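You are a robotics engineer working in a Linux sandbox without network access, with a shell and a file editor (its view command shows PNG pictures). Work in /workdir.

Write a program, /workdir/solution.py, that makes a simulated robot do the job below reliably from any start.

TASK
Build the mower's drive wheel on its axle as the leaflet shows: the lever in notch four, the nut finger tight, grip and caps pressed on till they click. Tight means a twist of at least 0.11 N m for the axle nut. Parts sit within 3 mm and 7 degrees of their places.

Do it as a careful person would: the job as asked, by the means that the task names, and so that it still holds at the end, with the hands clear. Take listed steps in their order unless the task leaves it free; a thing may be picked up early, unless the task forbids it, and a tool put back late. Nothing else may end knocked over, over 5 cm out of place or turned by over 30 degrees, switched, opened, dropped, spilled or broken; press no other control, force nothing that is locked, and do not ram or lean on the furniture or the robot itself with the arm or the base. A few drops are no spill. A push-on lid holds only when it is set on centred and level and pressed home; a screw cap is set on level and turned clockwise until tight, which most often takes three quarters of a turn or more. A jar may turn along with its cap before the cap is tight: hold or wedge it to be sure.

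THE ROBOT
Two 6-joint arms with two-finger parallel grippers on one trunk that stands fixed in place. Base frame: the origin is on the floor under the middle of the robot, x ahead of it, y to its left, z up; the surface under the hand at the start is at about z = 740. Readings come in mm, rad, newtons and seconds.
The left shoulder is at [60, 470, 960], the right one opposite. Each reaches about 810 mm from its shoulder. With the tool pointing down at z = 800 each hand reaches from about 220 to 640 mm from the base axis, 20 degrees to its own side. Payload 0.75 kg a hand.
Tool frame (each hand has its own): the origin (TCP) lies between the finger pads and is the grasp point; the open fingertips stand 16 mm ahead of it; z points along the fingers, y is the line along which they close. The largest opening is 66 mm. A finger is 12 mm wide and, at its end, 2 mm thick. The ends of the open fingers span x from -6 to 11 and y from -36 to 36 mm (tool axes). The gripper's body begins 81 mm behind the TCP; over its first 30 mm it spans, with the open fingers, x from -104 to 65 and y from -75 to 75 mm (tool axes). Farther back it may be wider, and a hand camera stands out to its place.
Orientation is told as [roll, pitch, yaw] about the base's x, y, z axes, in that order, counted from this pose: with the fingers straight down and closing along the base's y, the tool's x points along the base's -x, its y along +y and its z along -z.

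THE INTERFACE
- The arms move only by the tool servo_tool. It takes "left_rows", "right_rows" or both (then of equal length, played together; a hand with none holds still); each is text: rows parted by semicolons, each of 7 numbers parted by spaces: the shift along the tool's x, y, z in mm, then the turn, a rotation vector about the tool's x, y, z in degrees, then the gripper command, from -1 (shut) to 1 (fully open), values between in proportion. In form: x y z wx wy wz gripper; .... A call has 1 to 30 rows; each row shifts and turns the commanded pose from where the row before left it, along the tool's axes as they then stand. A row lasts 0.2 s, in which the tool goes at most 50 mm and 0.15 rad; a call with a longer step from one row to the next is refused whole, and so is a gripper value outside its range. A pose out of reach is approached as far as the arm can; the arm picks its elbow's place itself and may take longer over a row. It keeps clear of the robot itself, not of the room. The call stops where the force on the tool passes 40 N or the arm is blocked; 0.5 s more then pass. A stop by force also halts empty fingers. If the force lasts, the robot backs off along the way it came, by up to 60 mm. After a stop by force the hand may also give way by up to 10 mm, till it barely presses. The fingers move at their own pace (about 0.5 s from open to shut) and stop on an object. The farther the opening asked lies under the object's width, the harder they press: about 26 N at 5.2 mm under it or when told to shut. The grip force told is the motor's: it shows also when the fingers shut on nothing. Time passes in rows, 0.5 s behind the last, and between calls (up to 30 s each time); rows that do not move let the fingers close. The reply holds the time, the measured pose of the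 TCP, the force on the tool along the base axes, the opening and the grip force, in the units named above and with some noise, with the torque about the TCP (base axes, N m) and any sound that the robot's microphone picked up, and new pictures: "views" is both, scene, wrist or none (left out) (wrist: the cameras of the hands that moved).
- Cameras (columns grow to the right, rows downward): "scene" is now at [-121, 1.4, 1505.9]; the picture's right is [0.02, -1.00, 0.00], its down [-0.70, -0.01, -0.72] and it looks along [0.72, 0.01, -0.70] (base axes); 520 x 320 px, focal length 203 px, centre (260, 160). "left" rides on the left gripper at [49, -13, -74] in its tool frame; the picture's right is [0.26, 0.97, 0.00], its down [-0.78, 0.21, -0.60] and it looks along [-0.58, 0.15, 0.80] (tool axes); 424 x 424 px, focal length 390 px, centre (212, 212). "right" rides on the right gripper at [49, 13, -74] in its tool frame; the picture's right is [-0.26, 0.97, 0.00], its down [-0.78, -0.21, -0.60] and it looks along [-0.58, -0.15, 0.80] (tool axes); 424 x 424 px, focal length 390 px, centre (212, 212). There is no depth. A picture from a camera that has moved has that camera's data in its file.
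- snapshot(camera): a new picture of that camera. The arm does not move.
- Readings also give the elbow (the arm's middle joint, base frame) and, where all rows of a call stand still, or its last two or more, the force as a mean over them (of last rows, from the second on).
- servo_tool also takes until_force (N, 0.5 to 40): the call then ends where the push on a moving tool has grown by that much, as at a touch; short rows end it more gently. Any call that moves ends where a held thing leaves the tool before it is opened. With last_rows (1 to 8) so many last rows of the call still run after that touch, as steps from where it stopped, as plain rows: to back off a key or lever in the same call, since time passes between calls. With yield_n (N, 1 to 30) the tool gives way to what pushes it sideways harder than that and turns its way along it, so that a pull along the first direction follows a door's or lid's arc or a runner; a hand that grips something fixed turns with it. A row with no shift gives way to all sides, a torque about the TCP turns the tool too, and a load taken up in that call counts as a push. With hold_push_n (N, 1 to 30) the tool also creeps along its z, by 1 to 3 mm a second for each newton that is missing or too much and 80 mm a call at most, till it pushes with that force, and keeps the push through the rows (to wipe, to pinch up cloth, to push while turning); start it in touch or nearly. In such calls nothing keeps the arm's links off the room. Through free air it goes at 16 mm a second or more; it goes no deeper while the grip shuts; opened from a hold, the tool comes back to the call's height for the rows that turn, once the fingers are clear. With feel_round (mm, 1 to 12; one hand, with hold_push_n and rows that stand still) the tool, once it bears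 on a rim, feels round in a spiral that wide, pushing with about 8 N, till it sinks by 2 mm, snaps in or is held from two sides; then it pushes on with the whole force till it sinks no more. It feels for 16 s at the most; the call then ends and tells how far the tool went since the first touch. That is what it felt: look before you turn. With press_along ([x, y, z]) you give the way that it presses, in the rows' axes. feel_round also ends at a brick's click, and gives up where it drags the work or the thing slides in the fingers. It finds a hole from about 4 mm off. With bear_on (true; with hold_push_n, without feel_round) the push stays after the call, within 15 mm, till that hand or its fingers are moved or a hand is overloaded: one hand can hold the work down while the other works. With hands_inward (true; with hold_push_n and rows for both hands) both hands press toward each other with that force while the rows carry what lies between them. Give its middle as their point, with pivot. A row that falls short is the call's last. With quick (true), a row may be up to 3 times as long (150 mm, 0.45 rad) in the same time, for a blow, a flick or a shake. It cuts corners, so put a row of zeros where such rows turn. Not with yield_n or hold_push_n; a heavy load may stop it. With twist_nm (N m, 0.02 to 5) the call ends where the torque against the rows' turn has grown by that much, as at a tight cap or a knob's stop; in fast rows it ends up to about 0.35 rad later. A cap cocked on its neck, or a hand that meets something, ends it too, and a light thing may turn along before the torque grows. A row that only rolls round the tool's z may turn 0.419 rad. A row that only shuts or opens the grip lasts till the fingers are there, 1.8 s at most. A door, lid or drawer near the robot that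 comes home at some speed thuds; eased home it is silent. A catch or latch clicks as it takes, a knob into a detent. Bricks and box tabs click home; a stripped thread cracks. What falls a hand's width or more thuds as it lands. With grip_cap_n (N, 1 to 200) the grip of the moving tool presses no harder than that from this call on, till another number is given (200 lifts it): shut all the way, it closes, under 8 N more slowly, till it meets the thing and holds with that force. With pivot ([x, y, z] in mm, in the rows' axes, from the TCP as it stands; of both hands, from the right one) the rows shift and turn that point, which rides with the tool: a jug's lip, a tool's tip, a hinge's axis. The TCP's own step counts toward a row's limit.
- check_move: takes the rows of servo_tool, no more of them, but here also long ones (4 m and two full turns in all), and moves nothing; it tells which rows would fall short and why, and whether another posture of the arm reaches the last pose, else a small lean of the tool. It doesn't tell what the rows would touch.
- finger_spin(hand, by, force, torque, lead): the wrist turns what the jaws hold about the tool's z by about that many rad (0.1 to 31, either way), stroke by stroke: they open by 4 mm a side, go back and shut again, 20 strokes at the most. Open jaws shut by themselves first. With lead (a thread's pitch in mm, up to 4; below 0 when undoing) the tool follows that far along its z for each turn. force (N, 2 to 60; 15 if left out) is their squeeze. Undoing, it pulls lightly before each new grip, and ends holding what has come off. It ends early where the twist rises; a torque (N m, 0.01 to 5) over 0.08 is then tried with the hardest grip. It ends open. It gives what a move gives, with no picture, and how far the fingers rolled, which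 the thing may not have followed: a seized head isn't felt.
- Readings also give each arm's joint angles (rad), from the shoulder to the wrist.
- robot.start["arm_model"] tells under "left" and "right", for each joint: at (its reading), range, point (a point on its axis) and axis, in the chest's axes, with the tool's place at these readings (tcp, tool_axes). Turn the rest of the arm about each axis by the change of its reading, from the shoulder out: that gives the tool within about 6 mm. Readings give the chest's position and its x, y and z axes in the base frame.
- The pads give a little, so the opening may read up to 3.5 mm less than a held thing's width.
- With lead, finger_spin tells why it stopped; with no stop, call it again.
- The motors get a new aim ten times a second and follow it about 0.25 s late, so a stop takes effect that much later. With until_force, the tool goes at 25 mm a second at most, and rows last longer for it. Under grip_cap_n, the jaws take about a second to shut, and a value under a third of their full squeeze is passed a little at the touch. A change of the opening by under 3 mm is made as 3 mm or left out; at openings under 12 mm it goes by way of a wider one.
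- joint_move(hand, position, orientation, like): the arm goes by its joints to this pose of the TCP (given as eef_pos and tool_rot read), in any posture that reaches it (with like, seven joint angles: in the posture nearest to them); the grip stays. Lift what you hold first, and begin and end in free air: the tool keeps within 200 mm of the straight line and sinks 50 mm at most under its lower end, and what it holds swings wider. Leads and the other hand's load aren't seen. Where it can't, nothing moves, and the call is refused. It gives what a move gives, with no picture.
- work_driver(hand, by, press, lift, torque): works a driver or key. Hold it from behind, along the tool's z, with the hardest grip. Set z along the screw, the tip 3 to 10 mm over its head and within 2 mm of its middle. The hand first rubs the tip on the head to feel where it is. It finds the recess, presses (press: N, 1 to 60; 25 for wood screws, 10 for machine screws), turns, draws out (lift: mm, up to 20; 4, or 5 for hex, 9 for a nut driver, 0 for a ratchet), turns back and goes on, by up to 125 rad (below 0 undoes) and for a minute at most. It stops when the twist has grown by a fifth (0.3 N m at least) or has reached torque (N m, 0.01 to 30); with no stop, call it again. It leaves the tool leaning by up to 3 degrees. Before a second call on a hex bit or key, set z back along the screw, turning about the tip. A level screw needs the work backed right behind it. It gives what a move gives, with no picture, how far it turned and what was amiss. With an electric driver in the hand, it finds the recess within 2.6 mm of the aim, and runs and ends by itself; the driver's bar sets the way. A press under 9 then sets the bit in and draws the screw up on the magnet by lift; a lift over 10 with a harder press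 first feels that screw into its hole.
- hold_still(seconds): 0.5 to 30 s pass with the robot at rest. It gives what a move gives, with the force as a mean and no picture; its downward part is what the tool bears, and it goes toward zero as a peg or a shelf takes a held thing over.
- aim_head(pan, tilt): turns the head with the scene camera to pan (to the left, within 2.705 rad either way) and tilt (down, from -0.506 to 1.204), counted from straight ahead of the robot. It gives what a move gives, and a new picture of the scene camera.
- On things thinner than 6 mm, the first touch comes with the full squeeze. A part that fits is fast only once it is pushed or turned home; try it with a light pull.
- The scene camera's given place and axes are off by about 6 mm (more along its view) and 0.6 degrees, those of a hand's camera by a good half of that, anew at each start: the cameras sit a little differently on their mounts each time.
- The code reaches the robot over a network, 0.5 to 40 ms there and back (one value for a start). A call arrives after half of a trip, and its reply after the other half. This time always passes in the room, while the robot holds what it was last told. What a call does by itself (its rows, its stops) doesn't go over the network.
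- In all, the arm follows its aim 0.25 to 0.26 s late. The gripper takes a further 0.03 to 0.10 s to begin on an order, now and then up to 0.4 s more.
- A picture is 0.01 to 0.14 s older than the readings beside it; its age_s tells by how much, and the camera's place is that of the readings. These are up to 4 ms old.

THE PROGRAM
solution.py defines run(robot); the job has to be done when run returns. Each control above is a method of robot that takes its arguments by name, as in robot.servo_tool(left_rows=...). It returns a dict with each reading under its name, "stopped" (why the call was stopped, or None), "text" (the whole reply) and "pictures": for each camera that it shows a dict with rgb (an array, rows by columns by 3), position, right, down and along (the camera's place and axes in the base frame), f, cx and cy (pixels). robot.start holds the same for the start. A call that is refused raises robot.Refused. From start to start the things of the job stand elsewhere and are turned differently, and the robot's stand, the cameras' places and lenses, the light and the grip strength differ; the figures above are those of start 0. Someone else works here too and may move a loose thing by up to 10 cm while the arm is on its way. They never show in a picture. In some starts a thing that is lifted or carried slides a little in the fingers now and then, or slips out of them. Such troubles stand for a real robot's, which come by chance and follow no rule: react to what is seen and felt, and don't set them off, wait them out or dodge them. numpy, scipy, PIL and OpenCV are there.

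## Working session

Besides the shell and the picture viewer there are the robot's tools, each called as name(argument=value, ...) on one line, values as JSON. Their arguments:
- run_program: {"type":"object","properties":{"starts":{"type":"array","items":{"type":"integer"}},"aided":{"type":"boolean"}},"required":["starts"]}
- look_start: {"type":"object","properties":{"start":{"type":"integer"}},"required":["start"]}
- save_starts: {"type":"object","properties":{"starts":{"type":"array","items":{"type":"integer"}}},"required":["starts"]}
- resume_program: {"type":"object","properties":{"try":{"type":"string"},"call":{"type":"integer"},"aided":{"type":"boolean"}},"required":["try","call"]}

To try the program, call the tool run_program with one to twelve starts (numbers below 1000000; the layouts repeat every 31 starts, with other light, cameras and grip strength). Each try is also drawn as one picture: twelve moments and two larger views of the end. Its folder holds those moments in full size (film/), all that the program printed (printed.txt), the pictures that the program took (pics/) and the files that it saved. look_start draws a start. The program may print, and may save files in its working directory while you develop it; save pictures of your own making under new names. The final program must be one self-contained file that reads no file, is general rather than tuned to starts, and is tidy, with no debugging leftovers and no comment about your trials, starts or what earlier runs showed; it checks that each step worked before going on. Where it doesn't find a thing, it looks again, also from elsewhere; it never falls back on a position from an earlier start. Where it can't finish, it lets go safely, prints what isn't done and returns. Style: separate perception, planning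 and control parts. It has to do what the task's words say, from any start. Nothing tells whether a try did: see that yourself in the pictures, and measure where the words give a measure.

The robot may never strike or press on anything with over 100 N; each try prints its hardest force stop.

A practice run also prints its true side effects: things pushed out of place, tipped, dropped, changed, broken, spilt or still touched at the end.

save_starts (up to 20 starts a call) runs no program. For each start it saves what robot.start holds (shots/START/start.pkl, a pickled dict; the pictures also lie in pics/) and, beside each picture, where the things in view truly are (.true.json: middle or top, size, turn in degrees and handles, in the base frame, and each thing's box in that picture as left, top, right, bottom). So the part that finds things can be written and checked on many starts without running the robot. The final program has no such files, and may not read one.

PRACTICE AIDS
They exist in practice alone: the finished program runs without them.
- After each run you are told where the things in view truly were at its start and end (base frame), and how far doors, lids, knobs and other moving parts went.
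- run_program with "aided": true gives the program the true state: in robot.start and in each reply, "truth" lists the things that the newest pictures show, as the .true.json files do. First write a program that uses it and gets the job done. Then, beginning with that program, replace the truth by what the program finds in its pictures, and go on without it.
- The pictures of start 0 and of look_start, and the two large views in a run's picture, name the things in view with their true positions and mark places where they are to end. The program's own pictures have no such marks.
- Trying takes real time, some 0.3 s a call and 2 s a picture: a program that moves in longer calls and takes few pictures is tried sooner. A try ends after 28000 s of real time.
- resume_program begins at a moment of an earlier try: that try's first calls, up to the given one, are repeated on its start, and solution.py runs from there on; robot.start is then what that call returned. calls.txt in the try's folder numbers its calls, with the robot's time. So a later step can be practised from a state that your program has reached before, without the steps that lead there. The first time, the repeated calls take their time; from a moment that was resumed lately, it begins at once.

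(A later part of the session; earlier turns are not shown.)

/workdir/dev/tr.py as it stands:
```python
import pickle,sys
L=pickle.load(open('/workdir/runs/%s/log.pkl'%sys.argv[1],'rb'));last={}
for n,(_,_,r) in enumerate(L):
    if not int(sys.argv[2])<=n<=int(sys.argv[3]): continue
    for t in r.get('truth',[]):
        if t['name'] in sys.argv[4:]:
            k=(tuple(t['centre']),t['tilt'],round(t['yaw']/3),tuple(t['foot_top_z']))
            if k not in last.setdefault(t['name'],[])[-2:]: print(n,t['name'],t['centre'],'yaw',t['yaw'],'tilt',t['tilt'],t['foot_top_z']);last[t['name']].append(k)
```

```bash
cd /workdir && for s in 93 94 95 96 97 99 100 103 106 110 112 113; do echo "== $s: $(grep "MEDDLE \|meddle" runs/039_start$s/notes.txt | sed 's/  */ /g; s/MEDDLE //' | cut -c1-50 | tr '\n' ';')"; done; python3 dev/tr.py 039_start106 0 1100 "crank gear"; ./st 039_start96 "bronze washer" | grep -v " aim " | head -30;  ./st 039_start113 "bronze washer" | grep -v " aim " | head -60
```

```text
== 93: 
== 94:  199 lever grip inv; 498 pinion cap side; 621 ball bearing side; 710 steel washer side;
== 95:  336 ball bearing side; 503 pinion gear side; 565 pinion cap inv; 584 meddle trouble meddle: no way;
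== 96:  257 ball bearing side; 449 pinion gear side; 517 pinion cap inv; 537 meddle trouble meddle: no way;
== 97:  246 ball bearing side; 438 pinion gear side; 503 pinion cap inv; 527 meddle trouble meddle: no way;
== 99: 
== 100:  280 ball bearing side; 462 pinion gear side; 530 pinion cap inv; 550 meddle trouble meddle: no way;
== 103:  199 lever grip inv; 485 pinion cap side; 642 ball bearing side; 646 meddle lost the ball bearing is not where it ; 724 steel washer side;
== 106:  193 lever grip inv; 476 pinion cap side; 617 ball bearing side; 701 steel washer side;
== 110: 
== 112:  213 lever grip inv; 503 pinion cap side; 663 ball bearing side; 760 steel washer side;
== 113: 
6 crank gear [450.0, -720.0, 751.0] yaw -55.0 tilt 0 [740.0, 762.0]
787 crank gear [453.0, -724.0, 752.0] yaw -55.0 tilt 2 [740.0, 763.0]
788 crank gear [454.0, -726.0, 751.0] yaw -54.0 tilt 0 [740.0, 762.0]
789 crank gear [455.0, -727.0, 751.0] yaw -53.0 tilt 0 [740.0, 762.0]
790 crank gear [456.0, -727.0, 751.0] yaw -53.0 tilt 0 [740.0, 762.0]
791 crank gear [434.0, -727.0, 751.0] yaw -51.0 tilt 0 [740.0, 762.0]
792 crank gear [433.0, -727.0, 751.0] yaw -50.0 tilt 0 [740.0, 762.0]

 341 CHECKPOINT bronze washer
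 341 bronze washer right cost 0.2 lean 7.0 via None
 347 lower [1.6 -0.3 1.] 1.1
 348 lower [0.9 -0.7 -0.2] 1.8
 349 shut bronze washer 22.9 off [0.1 0 -0.2 -0.1 -2.7 -0.2]
 351 held 0.83 213 22.9 [-0.1 -0.1 0.2 -0.1 -0.3 -0.]
 354 held 0.69 212 22.9 [0 -0.1 0.4 -0.1 -0.4 -0.]
 358 dipped 57 53.4 [-0.7 0.1 19.5 0 0.1 -0.4] [0.6 1.2 1.1] 22.9 686.5  => 54.0 t1
 363 dipped 51 51.0 [-1. -1.8 17.1 -0.8 0.6 0.] [-2. -1.6 3.7] 22.9 691.8  => 51.0 t1
 365 slid 49.4 [0.3 0.5 15.5 -0.2 0.1 0.] [5. 4.3 -0.8] 22.9 693.6  => 50.0 t1
 367 down 48.0 [1. 1.2 14.1 0.2 -0.1 -0.1] [-2.2 -2.6 8.4] 22.9 695.4  => 46.0 t16
 369 wiggled 46.2 [0.7 1.1 12.3 0.2 -0.3 0.2] [-4.4 -4. 5.1] 22.7 701.0  => 43.0 t24
 376 built bronze washer 0.5 0.5 125 [0.4 0.4 13.6 -18.2 11.6 2.2]
 376 TRUTH [450.0, -122.0, 789.0] yaw -32.0 tilt 27 z 42.0
 378 built bronze washer 0.61 0.61 135 [0.1 0.5 14.4 -19.7 10.7 3.1]
 378 TRUTH [450.0, -122.0, 789.0] yaw -32.0 tilt 27 z 42.0
 380 built bronze washer 0.49 0.49 84 [0.2 -0.1 13.6 -11.4 10.8 0.2]
 380 TRUTH [450.0, -122.0, 789.0] yaw -32.0 tilt 27 z 42.0
 380 PRINT the bronze washer stands 14 mm above its seat
 391 tamp [1.4 -0.4 4.3] 0.7 15.5 right lean 0
 392 tamp [1.7 -0.5 -1.4] 1.4 15.5 right lean 0
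 393 tamp [1.6 -0.1 -6.3] 1.4 15.5 right lean 0
 394 tamp [-0.2 -0.5 -13.7] 1.5 15.5 right lean 0
 395 tamp [1.4 0.9 -14.3] 8.4 17.0 right lean 0
 396 press 6 [0.9 0.2 37.1] [0.1 -0.2 0.3] [-0.1 0.6 12.] 12.69 1
 397 press 12 [0.9 0 37.1] [0.1 -0.1 -0.1] [2.8 1.2 18.9] 18.89 1
 398 press 18 [1.1 0.1 37.2] [0.2 -0.2 -0.] [-1.3 -0.8 23.7] 22.96 1
 399 press 24 [0.9 -0.1 37.2] [0 -0.2 -0.] [-0.9 -1.5 25.3] 24.58 1
 400 press 30 [1.2 -0.2 37.1] [0.2 -0.1 -0.1] [4.2 4.1 38.5] 37.83 1

 331 CHECKPOINT bronze washer
 331 bronze washer right cost 0.2 lean 7.0 via None
 338 lower [1.1 0.1 0.4] 2.3
 339 shut bronze washer 22.8 off [1. 0 0.7 -0.1 -1.8 0.1]
 341 held 0.82 222 22.8 [0.1 -0.2 -0.6 0.3 -0.3 0.]
 344 held 0.71 220 22.8 [0.2 -0.1 0.1 -0.1 -1.4 -0.]
 348 dipped 57 53.9 [-0.8 0.5 20.7 0.3 0.3 -0.2] [-0.4 -1.2 0.4] 22.8 663.6  => 55.0 t1
 353 dipped 51 48.2 [0.3 0.7 15. 0.2 0 0.3] [1.5 0.2 1.2] 22.8 668.4  => 49.0 t1
 355 down 40.7 [0.4 0.8 7.5 0.2 0 0.2] [0.7 0.6 1.7] 22.8 670.1  => 42.0 t1
 357 down 33.8 [0.6 0.8 0.6 0.2 -0.1 0.2] [1. 0.9 2.2] 22.8 671.9  => 35.0 t1
 363 built bronze washer 0.59 0.59 110 [0.1 -1.6 23.9 -47.3 -0.3 0.1]
 363 TRUTH [500.0, -122.0, 776.0] yaw 40.0 tilt 0 z 34.0
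 365 built bronze washer 0.67 0.67 101 [0.3 -1. 27.5 -49.5 -0.3 -0.1]
 365 TRUTH [500.0, -122.0, 776.0] yaw 40.0 tilt 0 z 34.0
 365 PRINT the bronze washer stands 27 mm above its seat
 377 tamp [-0.5 -0.8 3.9] 1.6 15.6 right lean 20
 378 tamp [-1. -0.4 -3.5] 1.9 15.6 right lean 20
 379 tamp [-0.4 0.2 -10.6] 2.6 15.6 right lean 20
 380 tamp [-0.2 0.6 -16.8] 1.7 15.6 right lean 20
 381 tamp [0.4 0.9 -22.1] 0.4 15.6 right lean 20
 382 tamp [1.2 0.8 -27.6] 2.5 15.6 right lean 20
 383 tamp [2.2 1.4 -28.5] 8.6 16.0 right lean 20
 384 press 6 [2.1 1.1 35.1] [0 -0.6 0.5] [3.5 3.5 12.6] 13.27 1
 385 press 12 [2.1 0.8 35.1] [0. -0.6 0.2] [6.1 4.1 17.1] 16.56 1
 386 press 18 [1. 0.3 35.3] [-0.1 -0.1 0.2] [1.3 0.7 17.8] 21.1 1
 387 press 24 [1.2 0.1 35.] [0.1 -0.3 0.2] [1.9 3.4 33.2] 32.74 1
 387 tamped 32.0 34.0
 395 built bronze washer 0.59 0.59 89 [0. 0 0 0.2 3.5 -0.1]
 395 TRUTH [500.0, -123.0, 775.0] yaw 40.0 tilt 0 z 34.0
 397 built bronze washer 0.65 0.65 101 [0.1 -1. 27.2 -49.3 -0.4 -0.]
 397 TRUTH [500.0, -123.0, 775.0] yaw 40.0 tilt 0 z 34.0
 397 PRINT the bronze washer stands 27 mm above its seat
 407 tamp [-0.3 -0.9 7.2] 1.0 15.6 right lean 20
 408 tamp [1.1 -0.4 1.6] 2.5 15.6 right lean 20
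 409 tamp [0.3 -0.3 -6.1] 1.0 15.6 right lean 20
 410 tamp [-0.1 -0.4 -11.7] 0.9 15.6 right lean 20
 411 tamp [0. -0.5 -18.6] 1.5 15.6 right lean 20
 412 tamp [0.7 1.2 -23.7] 0.8 15.6 right lean 20
 413 tamp [2.5 1.4 -26.3] 2.9 16.0 right lean 20
 414 tamp [2.9 1. -28.2] 8.8 15.6 right lean 20
 415 press 6 [1.9 -1.3 35.5] [-0.2 -0.3 0.2] [-0.5 -2.7 7.4] 8.12 1
 416 press 12 [2. -1.4 35.3] [-0.2 -0.3 0.] [0.5 -2.5 13.2] 13.2 1
 417 press 18 [2.2 -0.9 35.2] [0 -0.2 0.4] [1.1 -2.7 21.8] 21.65 1
 418 press 24 [2.3 -1.1 35.3] [0.1 -0.4 0.] [2.7 0.4 27.7] 26.49 1
 419 press 30 [2.4 -1.3 35.2] [0 -0.3 0.1] [3.3 -0.1 34.2] 32.81 1
 419 tamped 32.2 34.0
 427 built bronze washer 0.59 0.59 90 [-0.2 -0.1 0.9 -0.7 -1.6 0.1]
 427 TRUTH [500.0, -123.0, 775.0] yaw 39.0 tilt 0 z 34.0
 429 built bronze washer 0.65 0.65 101 [0.1 -0.9 27.2 -49.4 -0.3 -0.1]
 429 TRUTH [500.0, -123.0, 775.0] yaw 39.0 tilt 0 z 34.0
 429 PRINT the bronze washer stands 27 mm above its seat
 435 lower [2. 1. 1.3] 0.8
 436 lower [1.6 0.6 -0.7] 0.9
 437 shut bronze washer 0.0 off [1.2 0 -1.2 -0.1 0 -0.2]
 437 PRINT the bronze washer is not in the fingers, which stand at 0 mm
 443 built bronze washer 0.75 0.75 102 [-0.2 -0.2 0.1 -0.4 -2.1 0.]
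 443 TRUTH [500.0, -123.0, 775.0] yaw 39.0 tilt 0 z 34.0
 454 lower [0.5 -0.6 -0.4] 1.6
 455 shut bronze washer 22.8 off [0.3 0 -0.2 0.1 0.1 -0.1]
```

```bash
cd /workdir && ls && wc -l src/*.py && cat dev/opt.py
```

```text
__pycache__
dev
final.sh
grid.py
mk.sh
nt
nut
nuts
pics
runs
sheet.py
shots
solution.py
src
src_022
src_023
src_029
src_031
src_032
st
start0
up.py
v
   122 src/00_head.py
    53 src/05_kin.py
   162 src/10_solids.py
    52 src/12_bulk.py
   247 src/14_things.py
   195 src/20_fit.py
   120 src/25_calib.py
   330 src/30_find.py
   175 src/35_bench.py
   130 src/40_plan.py
   365 src/45_grasp.py
   233 src/50_arm.py
   167 src/60_scout.py
   719 src/70_job.py
  3070 total
PEEK=True
def ODD(job,step):
    r=int(LOG[0][2]['left_eef_pos'][0]*10)%5
    return [{},{},{4:'side',7:'side',8:'inv'},{3:'inv',8:'side',10:'side',11:'side'},{1:'side',6:'side',7:'side',13:'inv'}][r].get(STEPS.index(step))
```

```bash
cd /workdir && cat src/30_find.py
```

```text
# ====================================================================== perception: finding things

FAINT, DOUBTFUL, SURE = 0.33, 0.45, 0.62


def chroma(rgb):
    """Red and blue against green, which shadows leave nearly unchanged."""
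    logs = np.log(rgb.astype(np.float32) + 4)
    return logs[..., (0, 2)] - logs[..., 1:2]


def spot_fixture(view):
    """The fixture's rough pose in a picture of the scene camera, by its red plate; None if it doesn't show."""
    cell, half = 4.0, 36
    x, y = np.meshgrid(np.arange(120, 850, cell), np.arange(-600, 600, cell))
    red = sample(chroma(view.rgb), view.project(np.stack([x, y, np.full_like(x, TABLE + PLATE_TOP)], -1)))[..., 0]
    red = np.clip((red - np.median(red) - 0.1) / 0.25, 0, 1).astype(np.float32)
    foot, best = np.array(FOOT), (0.5, None)
    for angle in np.radians(np.arange(0, 360, 4)):
        plate, below = np.zeros((2, 2 * half + 1, 2 * half + 1), np.uint8)
        for mask, outline in ((plate, PLATE), (below, foot)):
            cv2.fillPoly(mask, [np.round(outline @ turn_z(angle)[:2, :2].T / cell + half).astype(np.int32)], 1)
        around = cv2.dilate(plate | below, np.ones((7, 7), np.uint8)) - (plate | below)
        score = cv2.filter2D(red, -1, plate / plate.sum() - around / around.sum())
        at = np.unravel_index(np.argmax(score), score.shape)
        if score[at] > best[0]:
            best = score[at], pose([x[at], y[at], TABLE], turn_z(angle))
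    return best[1]


def spot_board(view, fixture):
    """The pose of the leaflet's board behind the fixture, by its outline; None if it doesn't show."""
    sides = [line_samples(a, b, 15) for a, b in zip(BOARD, np.roll(BOARD, -1, 0))]
    points, tangents = (np.vstack(column) for column in zip(*sides))
    x, y = grid(np.arange(-200, 201, 5), np.arange(150, 351, 5))
    best = FAINT, None
    for turn in np.radians(np.arange(-21, 22, 1.5)):
        poses = fixture @ pose(np.c_[x, y, 0 * x], turn_z(turn))
        middle = poses[len(poses) // 2]
        ways = direction_bins(view.normals(carry(middle, points), tangents @ middle[:3, :3].T))
        u, v = np.moveaxis(np.clip(view.project(carry(poses, points)), 0, view.size - 1).astype(int), -1, 0)
        scores = view.edge_maps[ways, v, u].mean(1)
        if scores.max() > best[0]:
            best = scores.max(), poses[np.argmax(scores)]
    note("  board", best[0])  #D
    return best[1]


def fit_fixture(view, T, reach):
    """The fixture's pose in a hand's picture, where it shows up to `reach` pixels from T."""
    fits = []
    for angle in (0, -0.07, 0.07) if reach > 30 else (0,):
        start = seek(view, FIXTURE, nudged(T, np.r_[0, 0, 0, 0, 0, angle]), reach)
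        fits.append(fit_edges(view, FIXTURE, start, weights(10, 10, 10, 0.05, 0.05, 0.05), reaches=(9, 6, 4, 3, 2, 1.5)))
    return max(fits, key=lambda fit: fit.support)


class Overhead:
    """A hand's picture laid flat as if seen from straight above, in cells of 1 mm, to search it for outlines."""

    SPAN, BORDER, UNSEEN = 460, 150, 25

    def __init__(self, view, taken):
        self.view, self.taken, self.levels, self.rooms = view, taken, {}, {}
        corner = view.on_level(view.centre, TABLE)[:2] - self.SPAN / 2
        x, y = np.meshgrid(*(start + np.arange(self.SPAN) for start in corner))
        self.cells = np.stack([x, y, np.full_like(x, TABLE)], -1)

    def maps(self, level):
        """The edge maps of the plane at this height, from 0 to 255."""
        if level not in self.levels:
            pixels = self.view.project(self.cells + level * UP)
            maps = (255 * edge_maps(sample(self.view.tone, pixels))).astype(np.uint8)
            maps[:, sample(self.view.openness, pixels) < 5] = self.UNSEEN
            self.levels[level] = np.pad(maps, ((0, 0), (self.BORDER,) * 2, (self.BORDER,) * 2),
                                        constant_values=self.UNSEEN)
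        return self.levels[level]

    def room(self, floor):
        if floor not in self.rooms:
            self.rooms[floor] = has_room(self.cells[2::4, 2::4], floor, self.taken).repeat(2, 0).repeat(2, 1)
        return self.rooms[floor]

    def match(self, cells, levels, ways):
        total = np.zeros((self.SPAN // 2,) * 2, np.uint16)
        for (x, y), level, way in zip(cells + self.BORDER, levels, ways):
            total += self.maps(level)[way, y:y + self.SPAN:2, x:x + self.SPAN:2]
        return total / np.float32(255 * len(ways))

    def places(self, rest, count, least=0.22):
        """The poses at which the picture matches the part's outline best."""
        room, found = self.room(rest.floor), []
        if not room.any():
            return found
        turns, outlines = outlines_of(rest)
        scores = [self.match(*outline) for outline in outlines]
        score, best = np.max(scores, axis=0) * room, np.argmax(scores, axis=0)
        while len(found) < count and score.max() > least:
            y, x = np.unravel_index(np.argmax(score), score.shape)
            found.append(pose(self.cells[2 * y, 2 * x], turn_z(turns[best[y, x]])))
            cv2.circle(score, (int(x), int(y)), int(rest.kind.radius), 0, -1)
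        return found


@cache
def outlines_of(rest):
    """A part's distinct turns, and its outline from above in each: cells, their heights, their normals' directions."""
    eye, on_its_side = np.array([0.1, 0, 5000]), abs(rest.frame[2, 2]) < 0.5
    points, tangents = rest.shape.edges(np.eye(4), eye, 1.0)
    shown = np.isinf(rest.shape.hit(np.eye(4), points, unit(eye - points))) & (abs(tangents[:, 2]) < 0.8)
    shown &= points[:, 2] > rest.floor + 7 if on_its_side else abs(points[:, 2] - rest.level) < 4.5
    thin = np.flatnonzero(shown)[::1 + shown.sum() // 90]
    points, normals = points[thin], np.cross(tangents[thin], UP)
    levels = 4 * np.round((points[:, 2] if on_its_side else np.full(len(thin), rest.level)) / 4)
    arc_step = 9.0 if rest.kind.wide else 3.0
    count = max(1, math.ceil(rest.period * np.linalg.norm(points[:, :2], axis=1).max() / arc_step))
    turns = np.arange(count) * rest.period / count
    return turns, [(np.round(points @ R.T)[:, :2].astype(int), levels, direction_bins(normals @ R.T))
                   for R in turn_z(turns)]


def table_tint(view):
    tints = chroma(view.rgb[::4, ::4])[view.openness[::4, ::4] > 3]
    green = tints[(tints[:, 0] < -0.06) & (tints[:, 1] < 0.05)]
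    return np.median(green, axis=0) if len(green) > 300 else np.array([-0.35, -0.18])


def shows_table(view, points):
    """Which points show the table's green, and which of them are in the open at all."""
    pixels = view.project(points)
    tint = chroma(sample(view.rgb, pixels)) - table_tint(view)
    in_open = sample(view.openness, pixels) > 4
    return in_open & (abs(tint) < (0.16, 0.2)).all(-1), in_open


@lru_cache(4)
def blobs_of(view):
    """The outlines of the patches that stand out whole from the table's colour."""
    tint = chroma(cv2.GaussianBlur(view.rgb, (0, 0), 0.8)) - table_tint(view)
    mask = (np.linalg.norm(tint / (0.16, 0.2), axis=-1) > 1.2) & (view.openness > 1)
    mask = cv2.morphologyEx(mask.astype(np.uint8), cv2.MORPH_OPEN, np.ones((3, 3), np.uint8))
    outlines = [line[:, 0] for line in cv2.findContours(mask, cv2.RETR_LIST, cv2.CHAIN_APPROX_NONE)[0]]
    return [cv2.convexHull(line.astype(np.float32) + 0.5)[:, 0] for line in outlines
            if cv2.contourArea(line, True) < -40 and view.openness[line[:, 1], line[:, 0]].min() > 3]


def silhouette(view, rest, T):
    return cv2.convexHull(view.project(carry(T, rest.shape.edges(T, view.eye, 3.0)[0])).astype(np.float32))[:, 0]


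def centroid(outline):
    moments = cv2.moments(outline)
    return np.array([moments["m10"], moments["m01"]]) / moments["m00"]


def overlap(one, other):
    """The share of two convex outlines' area that they have in common."""
    common = cv2.intersectConvexConvex(one, other)[0]
    return common / (cv2.contourArea(one) + cv2.contourArea(other) - common)


def blob_places(view, rest, taken):
    """The poses at which a small part's silhouette is most like one of the patches on the table."""
    found, turns = [], np.arange(0, rest.period + 0.01, 0.1)
    for blob in blobs_of(view):
        middle = view.on_level(centroid(blob), TABLE + rest.bulk[0].top / 2)
        size = math.sqrt(cv2.contourArea(blob)) * norm(middle - view.eye) / view.focal
        if not 0.5 < size / rest.kind.radius < 3.5 or not has_room(middle * (1, 1, 0) + TABLE * UP, 0, taken):
            continue
        poses, likeness = pose((*middle[:2], TABLE), turn_z(turns)), []
        for T in poses:
            T[:3, 3] += middle - view.on_level(centroid(silhouette(view, rest, T)), middle[2])
            likeness.append(overlap(silhouette(view, rest, T), blob))
        likeness = np.array(likeness)
        found += list(poses[(likeness >= np.maximum(np.roll(likeness, 1), np.roll(likeness, -1)))
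                            & (likeness > max(0.6, likeness.max() - 0.1))])
    return found


def covered_colours(view, kind, T, bodies=()):
    """The colours of some of the pixels that a part would cover."""
    pixels = np.clip(view.project(carry(T, kind.shape.edges(T, view.eye, 3.0)[0])), 0, view.size)
    pixels = np.transpose(grid(*np.linspace(pixels.min(0), pixels.max(0), 24).T))
    rays = view.rays(pixels)
    depth = kind.shape.hit(T, view.eye, rays)
    shown = np.isfinite(depth) & (sample(view.openness, pixels) > 2)
    for shape, place in bodies:
        shown &= shape.hit(place, view.eye, rays) > depth - 1
    return sample(view.rgb, pixels)[shown]


def off_colour(view, kind, T):
    """How far the colour of the pixels that a part would cover is from the part's."""
    colours = covered_colours(view, kind, T)
    if len(colours) < 10:
        return 1.0
    tint = chroma(colours.mean(0)) - table_tint(view)
    least, most = np.reshape(kind.tint, (2, 2)).T
    return norm(tint - np.clip(tint, least, most))


def seal_evidence(view, kind, T, bodies):
    """Rings on one axle have much the same edges; but a bearing shows its red seal, and the steel washer hides it."""
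    telling = kind is BEARING or kind is STEEL_WASHER and T[2, 3] < TABLE + SHOULDER + 2.5
    colours = covered_colours(view, kind, T, bodies) if telling else []
    if len(colours) < 10:
        return 0.0
    red = np.mean(chroma(colours)[:, 0] - table_tint(view)[0] > 0.7)
    return np.interp(red, (0.03, 0.18), (-0.3, 0)) if kind is BEARING else np.interp(red, (0.08, 0.2), (0.1, -0.2))


def wrong_way_round(view, kind, T):
    """How plainly a small cap shows the mouth of its bore where its closed top ought to be."""
    if not kind.mouth or T[:3, 2] @ unit(view.eye - T[:3, 3]) < 0.65:
        return 0.0
    mouth = Shape(Turned([(kind.mouth, kind.height), (0, kind.height)]))
    return max(0.0, fit_edges(view, mouth, T, weights(1, 1, 1, 0.02, 0.02, 0.02), reaches=(6, 3, 1.5)).support - 0.3)


def turned_to_hole(view, T):
    """The shield at T, turned to where the picture shows its outer hole; None if that doesn't show."""
    turns = np.radians(np.arange(0, 360, 1.5))
    poses = T @ pose(R=turn_z(turns))
    points, tangents = circle_samples(np.array([SHAFT_X, 0, 2]), 10.45, 2.7)
    points, tangents = carry(poses, points), tangents @ np.swapaxes(poses[:, :3, :3], 1, 2)
    u, v = np.moveaxis(np.clip(view.project(points), 0, view.size - 1).astype(int), -1, 0)
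    match = (view.edge_maps[direction_bins(view.normals(points, tangents)), v, u] * (view.openness[v, u] > 2)).mean(1)
    best = np.argmax(match)
    rival = match[abs(wrap(turns - turns[best])) > 0.3].max()
    note("    hole", round(match[best], 2), round(rival, 2), round(57.3 * wrap(turns[best])))  #D
    return poses[best] if match[best] > max(0.2, 1.6 * rival) else None


def green_around(view, rest, T):
    """The share of a part's near surroundings that shows the table."""
    points = carry(T, footprint(rest.bulk, 9, 8.0))
    points = points[np.min([bulk.placed(T).gaps(points) for bulk in rest.bulk], axis=0) > 5]
    green, in_open = shows_table(view, points[view.unhidden(points, [(rest.shape, T)])])
    return (green.sum() + 2) / (in_open.sum() + 2)


@dataclass(eq=False)
class Find:
    """A part as one picture shows it."""
    rest: Rest
    view: HandView
    fit: Fit
    score: float = 0.0

    def is_like(self, other):
        return other.rest is self.rest and norm((other.fit.pose - self.fit.pose)[:3, 3]) < 10

    @property
    def bulk(self):
        return [bulk.placed(self.fit.pose) for bulk in self.rest.bulk]


def examine(view, rest, T, reach=5, bodies=(), least_share=0.7):
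    """How well a picture bears out a part lying within `reach` pixels of T."""
    seen, top = (carry(place, rest.level * UP) for place in (seek(view, rest.shape, T, reach, bodies, stride=1), T))
    start = shifted(T, view.on_level(view.project(seen), top[2]) - top)
    refine = partial(fit_edges, view, rest.shape, prior=weights(3, 3, 1, 0.01, 0.01, 0.15), bodies=bodies,
                     reaches=(5, 3, 2, 1.5) if rest.kind.wide else (2.5, 1.5))
    fit = refine(start)
    if fit.support < FAINT:
        return Find(rest, view, fit)
    turned = turned_to_hole(view, fit.pose) if rest.kind is SHIELD else fit.pose
    if rest.kind is SHIELD and turned is not None:
        fit = refine(turned)
    score = (min(fit.support, fit.weakest + 0.2) - off_colour(view, rest.kind, fit.pose @ rest.frame)
             - wrong_way_round(view, rest.kind, fit.pose @ rest.frame)
             - 0.5 * max(0, least_share - share_in_sight(view, rest.shape, fit.pose, bodies))
             - (0.05 + 0.07 * rest.lying if rest.floor else 0.5 * max(0, 0.5 - green_around(view, rest, fit.pose))))
    if rest.lying and not rest.floor:
        likeness = max((overlap(silhouette(view, rest, fit.pose), blob) for blob in blobs_of(view)), default=0)
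        score += np.interp(likeness, (0.65, 0.85), (0, 0.25)) * np.interp(score, (0.3, 0.7), (1, 0))
    return Find(rest, view, fit, score if turned is not None else min(score, DOUBTFUL + 0.06))


def has_room(places, floor, taken):
    """Which places of the table keep off the room already taken; on a higher floor, something must bear them."""
    def gaps(bulks, height):
        return reduce(np.minimum, (bulk.gaps(places + height * UP) for bulk in bulks), np.full(places.shape[:-1], np.inf))

    if not floor:
        return gaps(taken, 0) > 4
    return (gaps([bulk for bulk in taken if abs(bulk.top - TABLE - floor) < 3], 0) < 0) & (gaps(taken, floor + 9) > 4)


class Search:
    """What the pictures show of some wanted kinds of part, outside the room already taken."""

    def __init__(self, wanted, rests, taken):
        self.wanted, self.rests, self.taken = wanted, rests, taken
        self.finds, self.checks = [], []

    def scan(self, view):
        overhead = Overhead(view, self.taken)
        finds = [examine(view, rest, T) for rest in self.rests for T in overhead.places(rest, 2 if rest.kind.wide else 5)]
        finds += [examine(view, rest, T, 2) for rest in self.rests if rest.lying and not rest.floor and not rest.kind.wide
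                  for T in blob_places(view, rest, self.taken)]
        self.finds += [find for find in finds if find.score > DOUBTFUL]

    def check(self, find, view):
        """Puts a find to the test of a close view."""
        closer = examine(view, find.rest, find.fit.pose, 14, least_share=0.3)
        note("  closer", find.rest.kind.name, find.rest.frame[2, 2:].round(), find.fit.pose[:2, 3], round(find.score, 2), round(closer.score, 2))  #D
        show(view, [(find.rest.shape, closer.fit.pose)])  #D
        self.checks.append((find, closer.score))
        if closer.score > FAINT + 0.05:
            self.finds.append(closer)

    def verdicts(self, find):
        return [score for checked, score in self.checks if find.is_like(checked)]

    def standing(self, find):
        return np.mean([find.score, *self.verdicts(find)])

    def best(self):
        """The best finds that keep off each other, at most one for each part that is wanted."""
        chosen, wanted, taken = [], list(self.wanted), list(self.taken)
        for find in sorted(self.finds, key=lambda find: -self.standing(find) - 0.15 * find.rest.kind.wide):
            if (find.rest.kind in wanted and self.standing(find) > DOUBTFUL - 0.03
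                    and has_room(find.fit.pose[:3, 3], find.rest.floor, taken)):
                chosen.append(find)
                wanted.remove(find.rest.kind)
                taken += find.bulk
        return chosen
```

```bash
cd /workdir && cat src/60_scout.py
```

```text
# ====================================================================== control: looking round

class Scout:
    """Moves the cameras to find the fixture and the parts, and keeps the arms off each other."""

    def __init__(self, rig):
        self.rig, self.bench, self.busy = rig, None, None
        self.surveyed = False

    def obstacles(self, without=None):
        """Till the table has been searched, any spot of it may hold something as high as the axle."""
        unknown = [] if self.surveyed else [Block(oblong(0, 900, -900, 900), TABLE + AXLE_TOP)]
        return unknown + (self.bench.obstacles(without) if self.bench else [])

    def travel(self, arm, goal, load=np.zeros((0, 3)), picture=False):
        arm.state_aim()
        points, room = hand_points(arm.opening, arm.width)
        way = route(arm.linkage, arm.joints, goal, np.vstack([points, load]), np.r_[room, np.full(len(load), 3.0)],
                    self.obstacles(), step=30 if len(load) else 40)
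        if not arm.follow(way, picture=picture):
            raise Trouble(f"the {arm.side} arm was stopped on its way: {arm.stop}")

    def park(self, arm):
        self.travel(arm, arm.linkage.joints(pose(arm.linkage.shoulder + (200, 0, 10), tool_axes(0))))
        self.busy = None

    def use(self, side):
        """The arm of that side, with the other one out of its way."""
        if self.busy not in (None, side):
            self.park(self.rig.arms[self.busy])
        self.busy = side
        return self.rig.arms.get(side)

    def look_from(self, side, q):
        arm = self.use(side)
        if arm.opening < OPENING and clearance(arm.tool[None], *hand_points(OPENING), self.obstacles())[0] < 3:
            self.travel(arm, q)
        arm.opening = OPENING
        self.travel(arm, q, picture=True)
        return arm.view()

    def look_at(self, target, slant=0.7, other_than=()):
        """A close view of a point, about `slant` off plumb, from none of the places given."""
        options = []
        for side, arm in self.rig.arms.items():
            q, slants, distances = viewpoints(arm.gauge, target, (150, 185, 220), self.obstacles())
            costs = (3 * abs(slants - slant) + distances / 150 + 0.5 * strain(q) + (side != self.busy)
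                     + abs((q - arm.joints) * JOINT_ARMS).max(1) / 400 * (side == self.busy))
            for eye in other_than:
                costs += 3 * (np.linalg.norm((arm.linkage.tool(q) @ arm.gauge.mount)[:, :3, 3] - eye, axis=1) < 110)
            options += [(costs.min(), side, q[np.argmin(costs)])] if len(q) else []
        if not options:
            raise Trouble("no camera can be brought to look at the work")
        return self.look_from(*min(options, key=lambda option: option[0])[1:])

    def inspect(self, step, least):
        """Notes how a step's part sits on its shaft, or that no picture bears it out there by more than `least`.

        Returns the pictures that it took.
        """
        bench, kind, views = self.bench, step.kind, []
        seat, best = bench.seat(step), (least, None)
        bench.built.setdefault(step, seat)
        spot = (95, 0, LEVER_THICKNESS) if kind is LEVER else (0, 0, kind.height)
        for _ in range(3):
            view = self.look_at(carry(bench.fixture.pose @ seat, spot), other_than=[view.eye for view in views])
            views.append(view)
            fixture, bodies = bench.sight_fixture(view, step), bench.bodies(step)
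            fit = fit_built(view, kind, fixture @ seat, step.depth + 2, bodies)
            score = fit.support + seal_evidence(view, kind, fit.pose, bodies)
            note("  built", kind.name, round(fit.support, 2), round(score, 2), fit.count, offset(fit.pose, fixture @ seat) * (1, 1, 1, 57, 57, 57))  #D
            show(view, [(kind.shape, fit.pose), (FIXTURE, fixture)])  #D
            truth(self.rig, kind.name)  #D
            keep('built', view, step, fixture @ seat, bench, self.rig)  #D
            if score > best[0]:
                best = score, inverse(fixture) @ fit.pose
            if best[0] > SURE:
                break
        if best[1] is None:
            del bench.built[step]
        else:
            bench.built[step] = best[1]
        return views

    def find_fixture(self):
        for arm in self.rig.arms.values():
            arm.sync()
            self.park(arm)
        for pan, tilt in ((0, 0.85), (0.3, 0.7), (-0.3, 0.7), (0, 1.05)):
            view = View(self.rig.call("aim_head", pan=pan, tilt=tilt)["pictures"]["scene"])
            fixture = spot_fixture(view)
            board = None if fixture is None else spot_board(view, fixture)
            if board is not None:
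                self.bench = Bench([arm.gauge for arm in self.rig.arms.values()], fixture, board)
                return
        raise Trouble("the fixture with the axle and the leaflet are nowhere to be seen")

    def calibrate(self, side):
        """Learns an arm's errors from pictures of the fixture, taken in postures that differ widely."""
        gauge, bench, views = self.rig.arms[side].gauge, self.bench, []
        q, slant, distance = viewpoints(gauge, carry(bench.fixture.pose, (15, 0, 30)), (240, 280, 320), self.obstacles())
        first = q[np.argmin(slant + 0.2 * strain(q) + 0.3 * abs(q[:, 5]) - distance / 100)]
        for count in (8, 5):
            for posture in spread_out(q[slant < max(0.95, slant.min() + 0.3)], first, count):
                view = self.look_from(side, posture)
                fit = fit_fixture(view, bench.fixture.pose, 90 if not views else 45 if len(views) < 4 else 16)
                note("  fixture", side, round(fit.support, 2), offset(fit.pose, bench.fixture.pose)[:3])  #D
                if fit.support > 0.55:
                    bench.survey.add(view, bench.fixture, fit, 200)
                    bench.survey.solve()
                    views.append(view)
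            if len(views) >= 7:
                return views
            first = q[np.argmin(slant + 0.5 * abs(abs(q[:, 5]) - 0.8))]
        raise Trouble(f"the {side} hand's camera does not make out the fixture")

    def look_closer(self, search, find):
        eyes = [other.view.eye for other in search.finds if find.is_like(other)]
        try:
            view = self.look_at(carry(find.fit.pose, find.rest.middle), 0.6 if search.verdicts(find) else 0.3, eyes)
        except Trouble:
            view = find.view
            search.checks.append((find, 0.0))
        else:
            search.check(find, view)
        return view

    def hunt(self, views=(), near=None):
        """Searches the table for the parts that are not located.

        For parts that have been lost, it begins at `near`. These may lie in any way, so each gets two close views.
        """
        bench, wanted, lost = self.bench, self.bench.missing(), near is not None
        rests = ways_to_lie(wanted) if lost else [rest for rest in LAID_OUT if rest.kind in wanted]
        search = Search(wanted, rests, bench.obstacles())
        worth = 1 / (1 + (np.linalg.norm(bench.cells - near, axis=1) / 70) ** 4) if lost else np.ones(len(bench.cells))
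        plan = SearchPlan([arm.gauge for arm in self.rig.arms.values()], bench.cells, worth, self.obstacles())
        views, chosen = list(views), []
        for _ in range(70):
            doubtful = [find for find in chosen if (lost or search.standing(find) < SURE) and len(search.verdicts(find)) < 2]
            if len(chosen) == len(wanted) and not doubtful:
                break
            if views:
                view = views.pop()
                view.place()
                if not lost and plan.gain(view) < 0.02 * worth.sum():
                    continue
            elif doubtful and (len(chosen) == len(wanted) or plan.round):
                view = self.look_closer(search, doubtful[0])
            else:
                choice = plan.next_view(self.busy, self.rig.arms[self.busy or "left"].joints)
                if choice is None:
                    break
                view = self.look_from(*choice)
            plan.tick_off(view)
            bench.note_table(view)
            search.scan(view)
            chosen = search.best()
            note("  hunt", len(chosen), "of", len(wanted), "left", plan.left())  #D
        if lost: note("  rivals", sorted({(round(search.standing(f), 2), round(f.score, 2), int(round(f.rest.frame[2, 2])), f.rest.floor, *f.fit.pose[:2, 3].round().tolist()) for f in search.finds}, reverse=True)[:12])  #D
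        for find in chosen:
            part = bench.admit(find, search.finds)
            note("  found", part.kind.name, round(find.score, 2), part.rest.frame[2, 2:].round(), part.middle, round(math.degrees(heading(part.mark.pose))))  #D
        bench.survey.solve(3)
        self.surveyed = True
```

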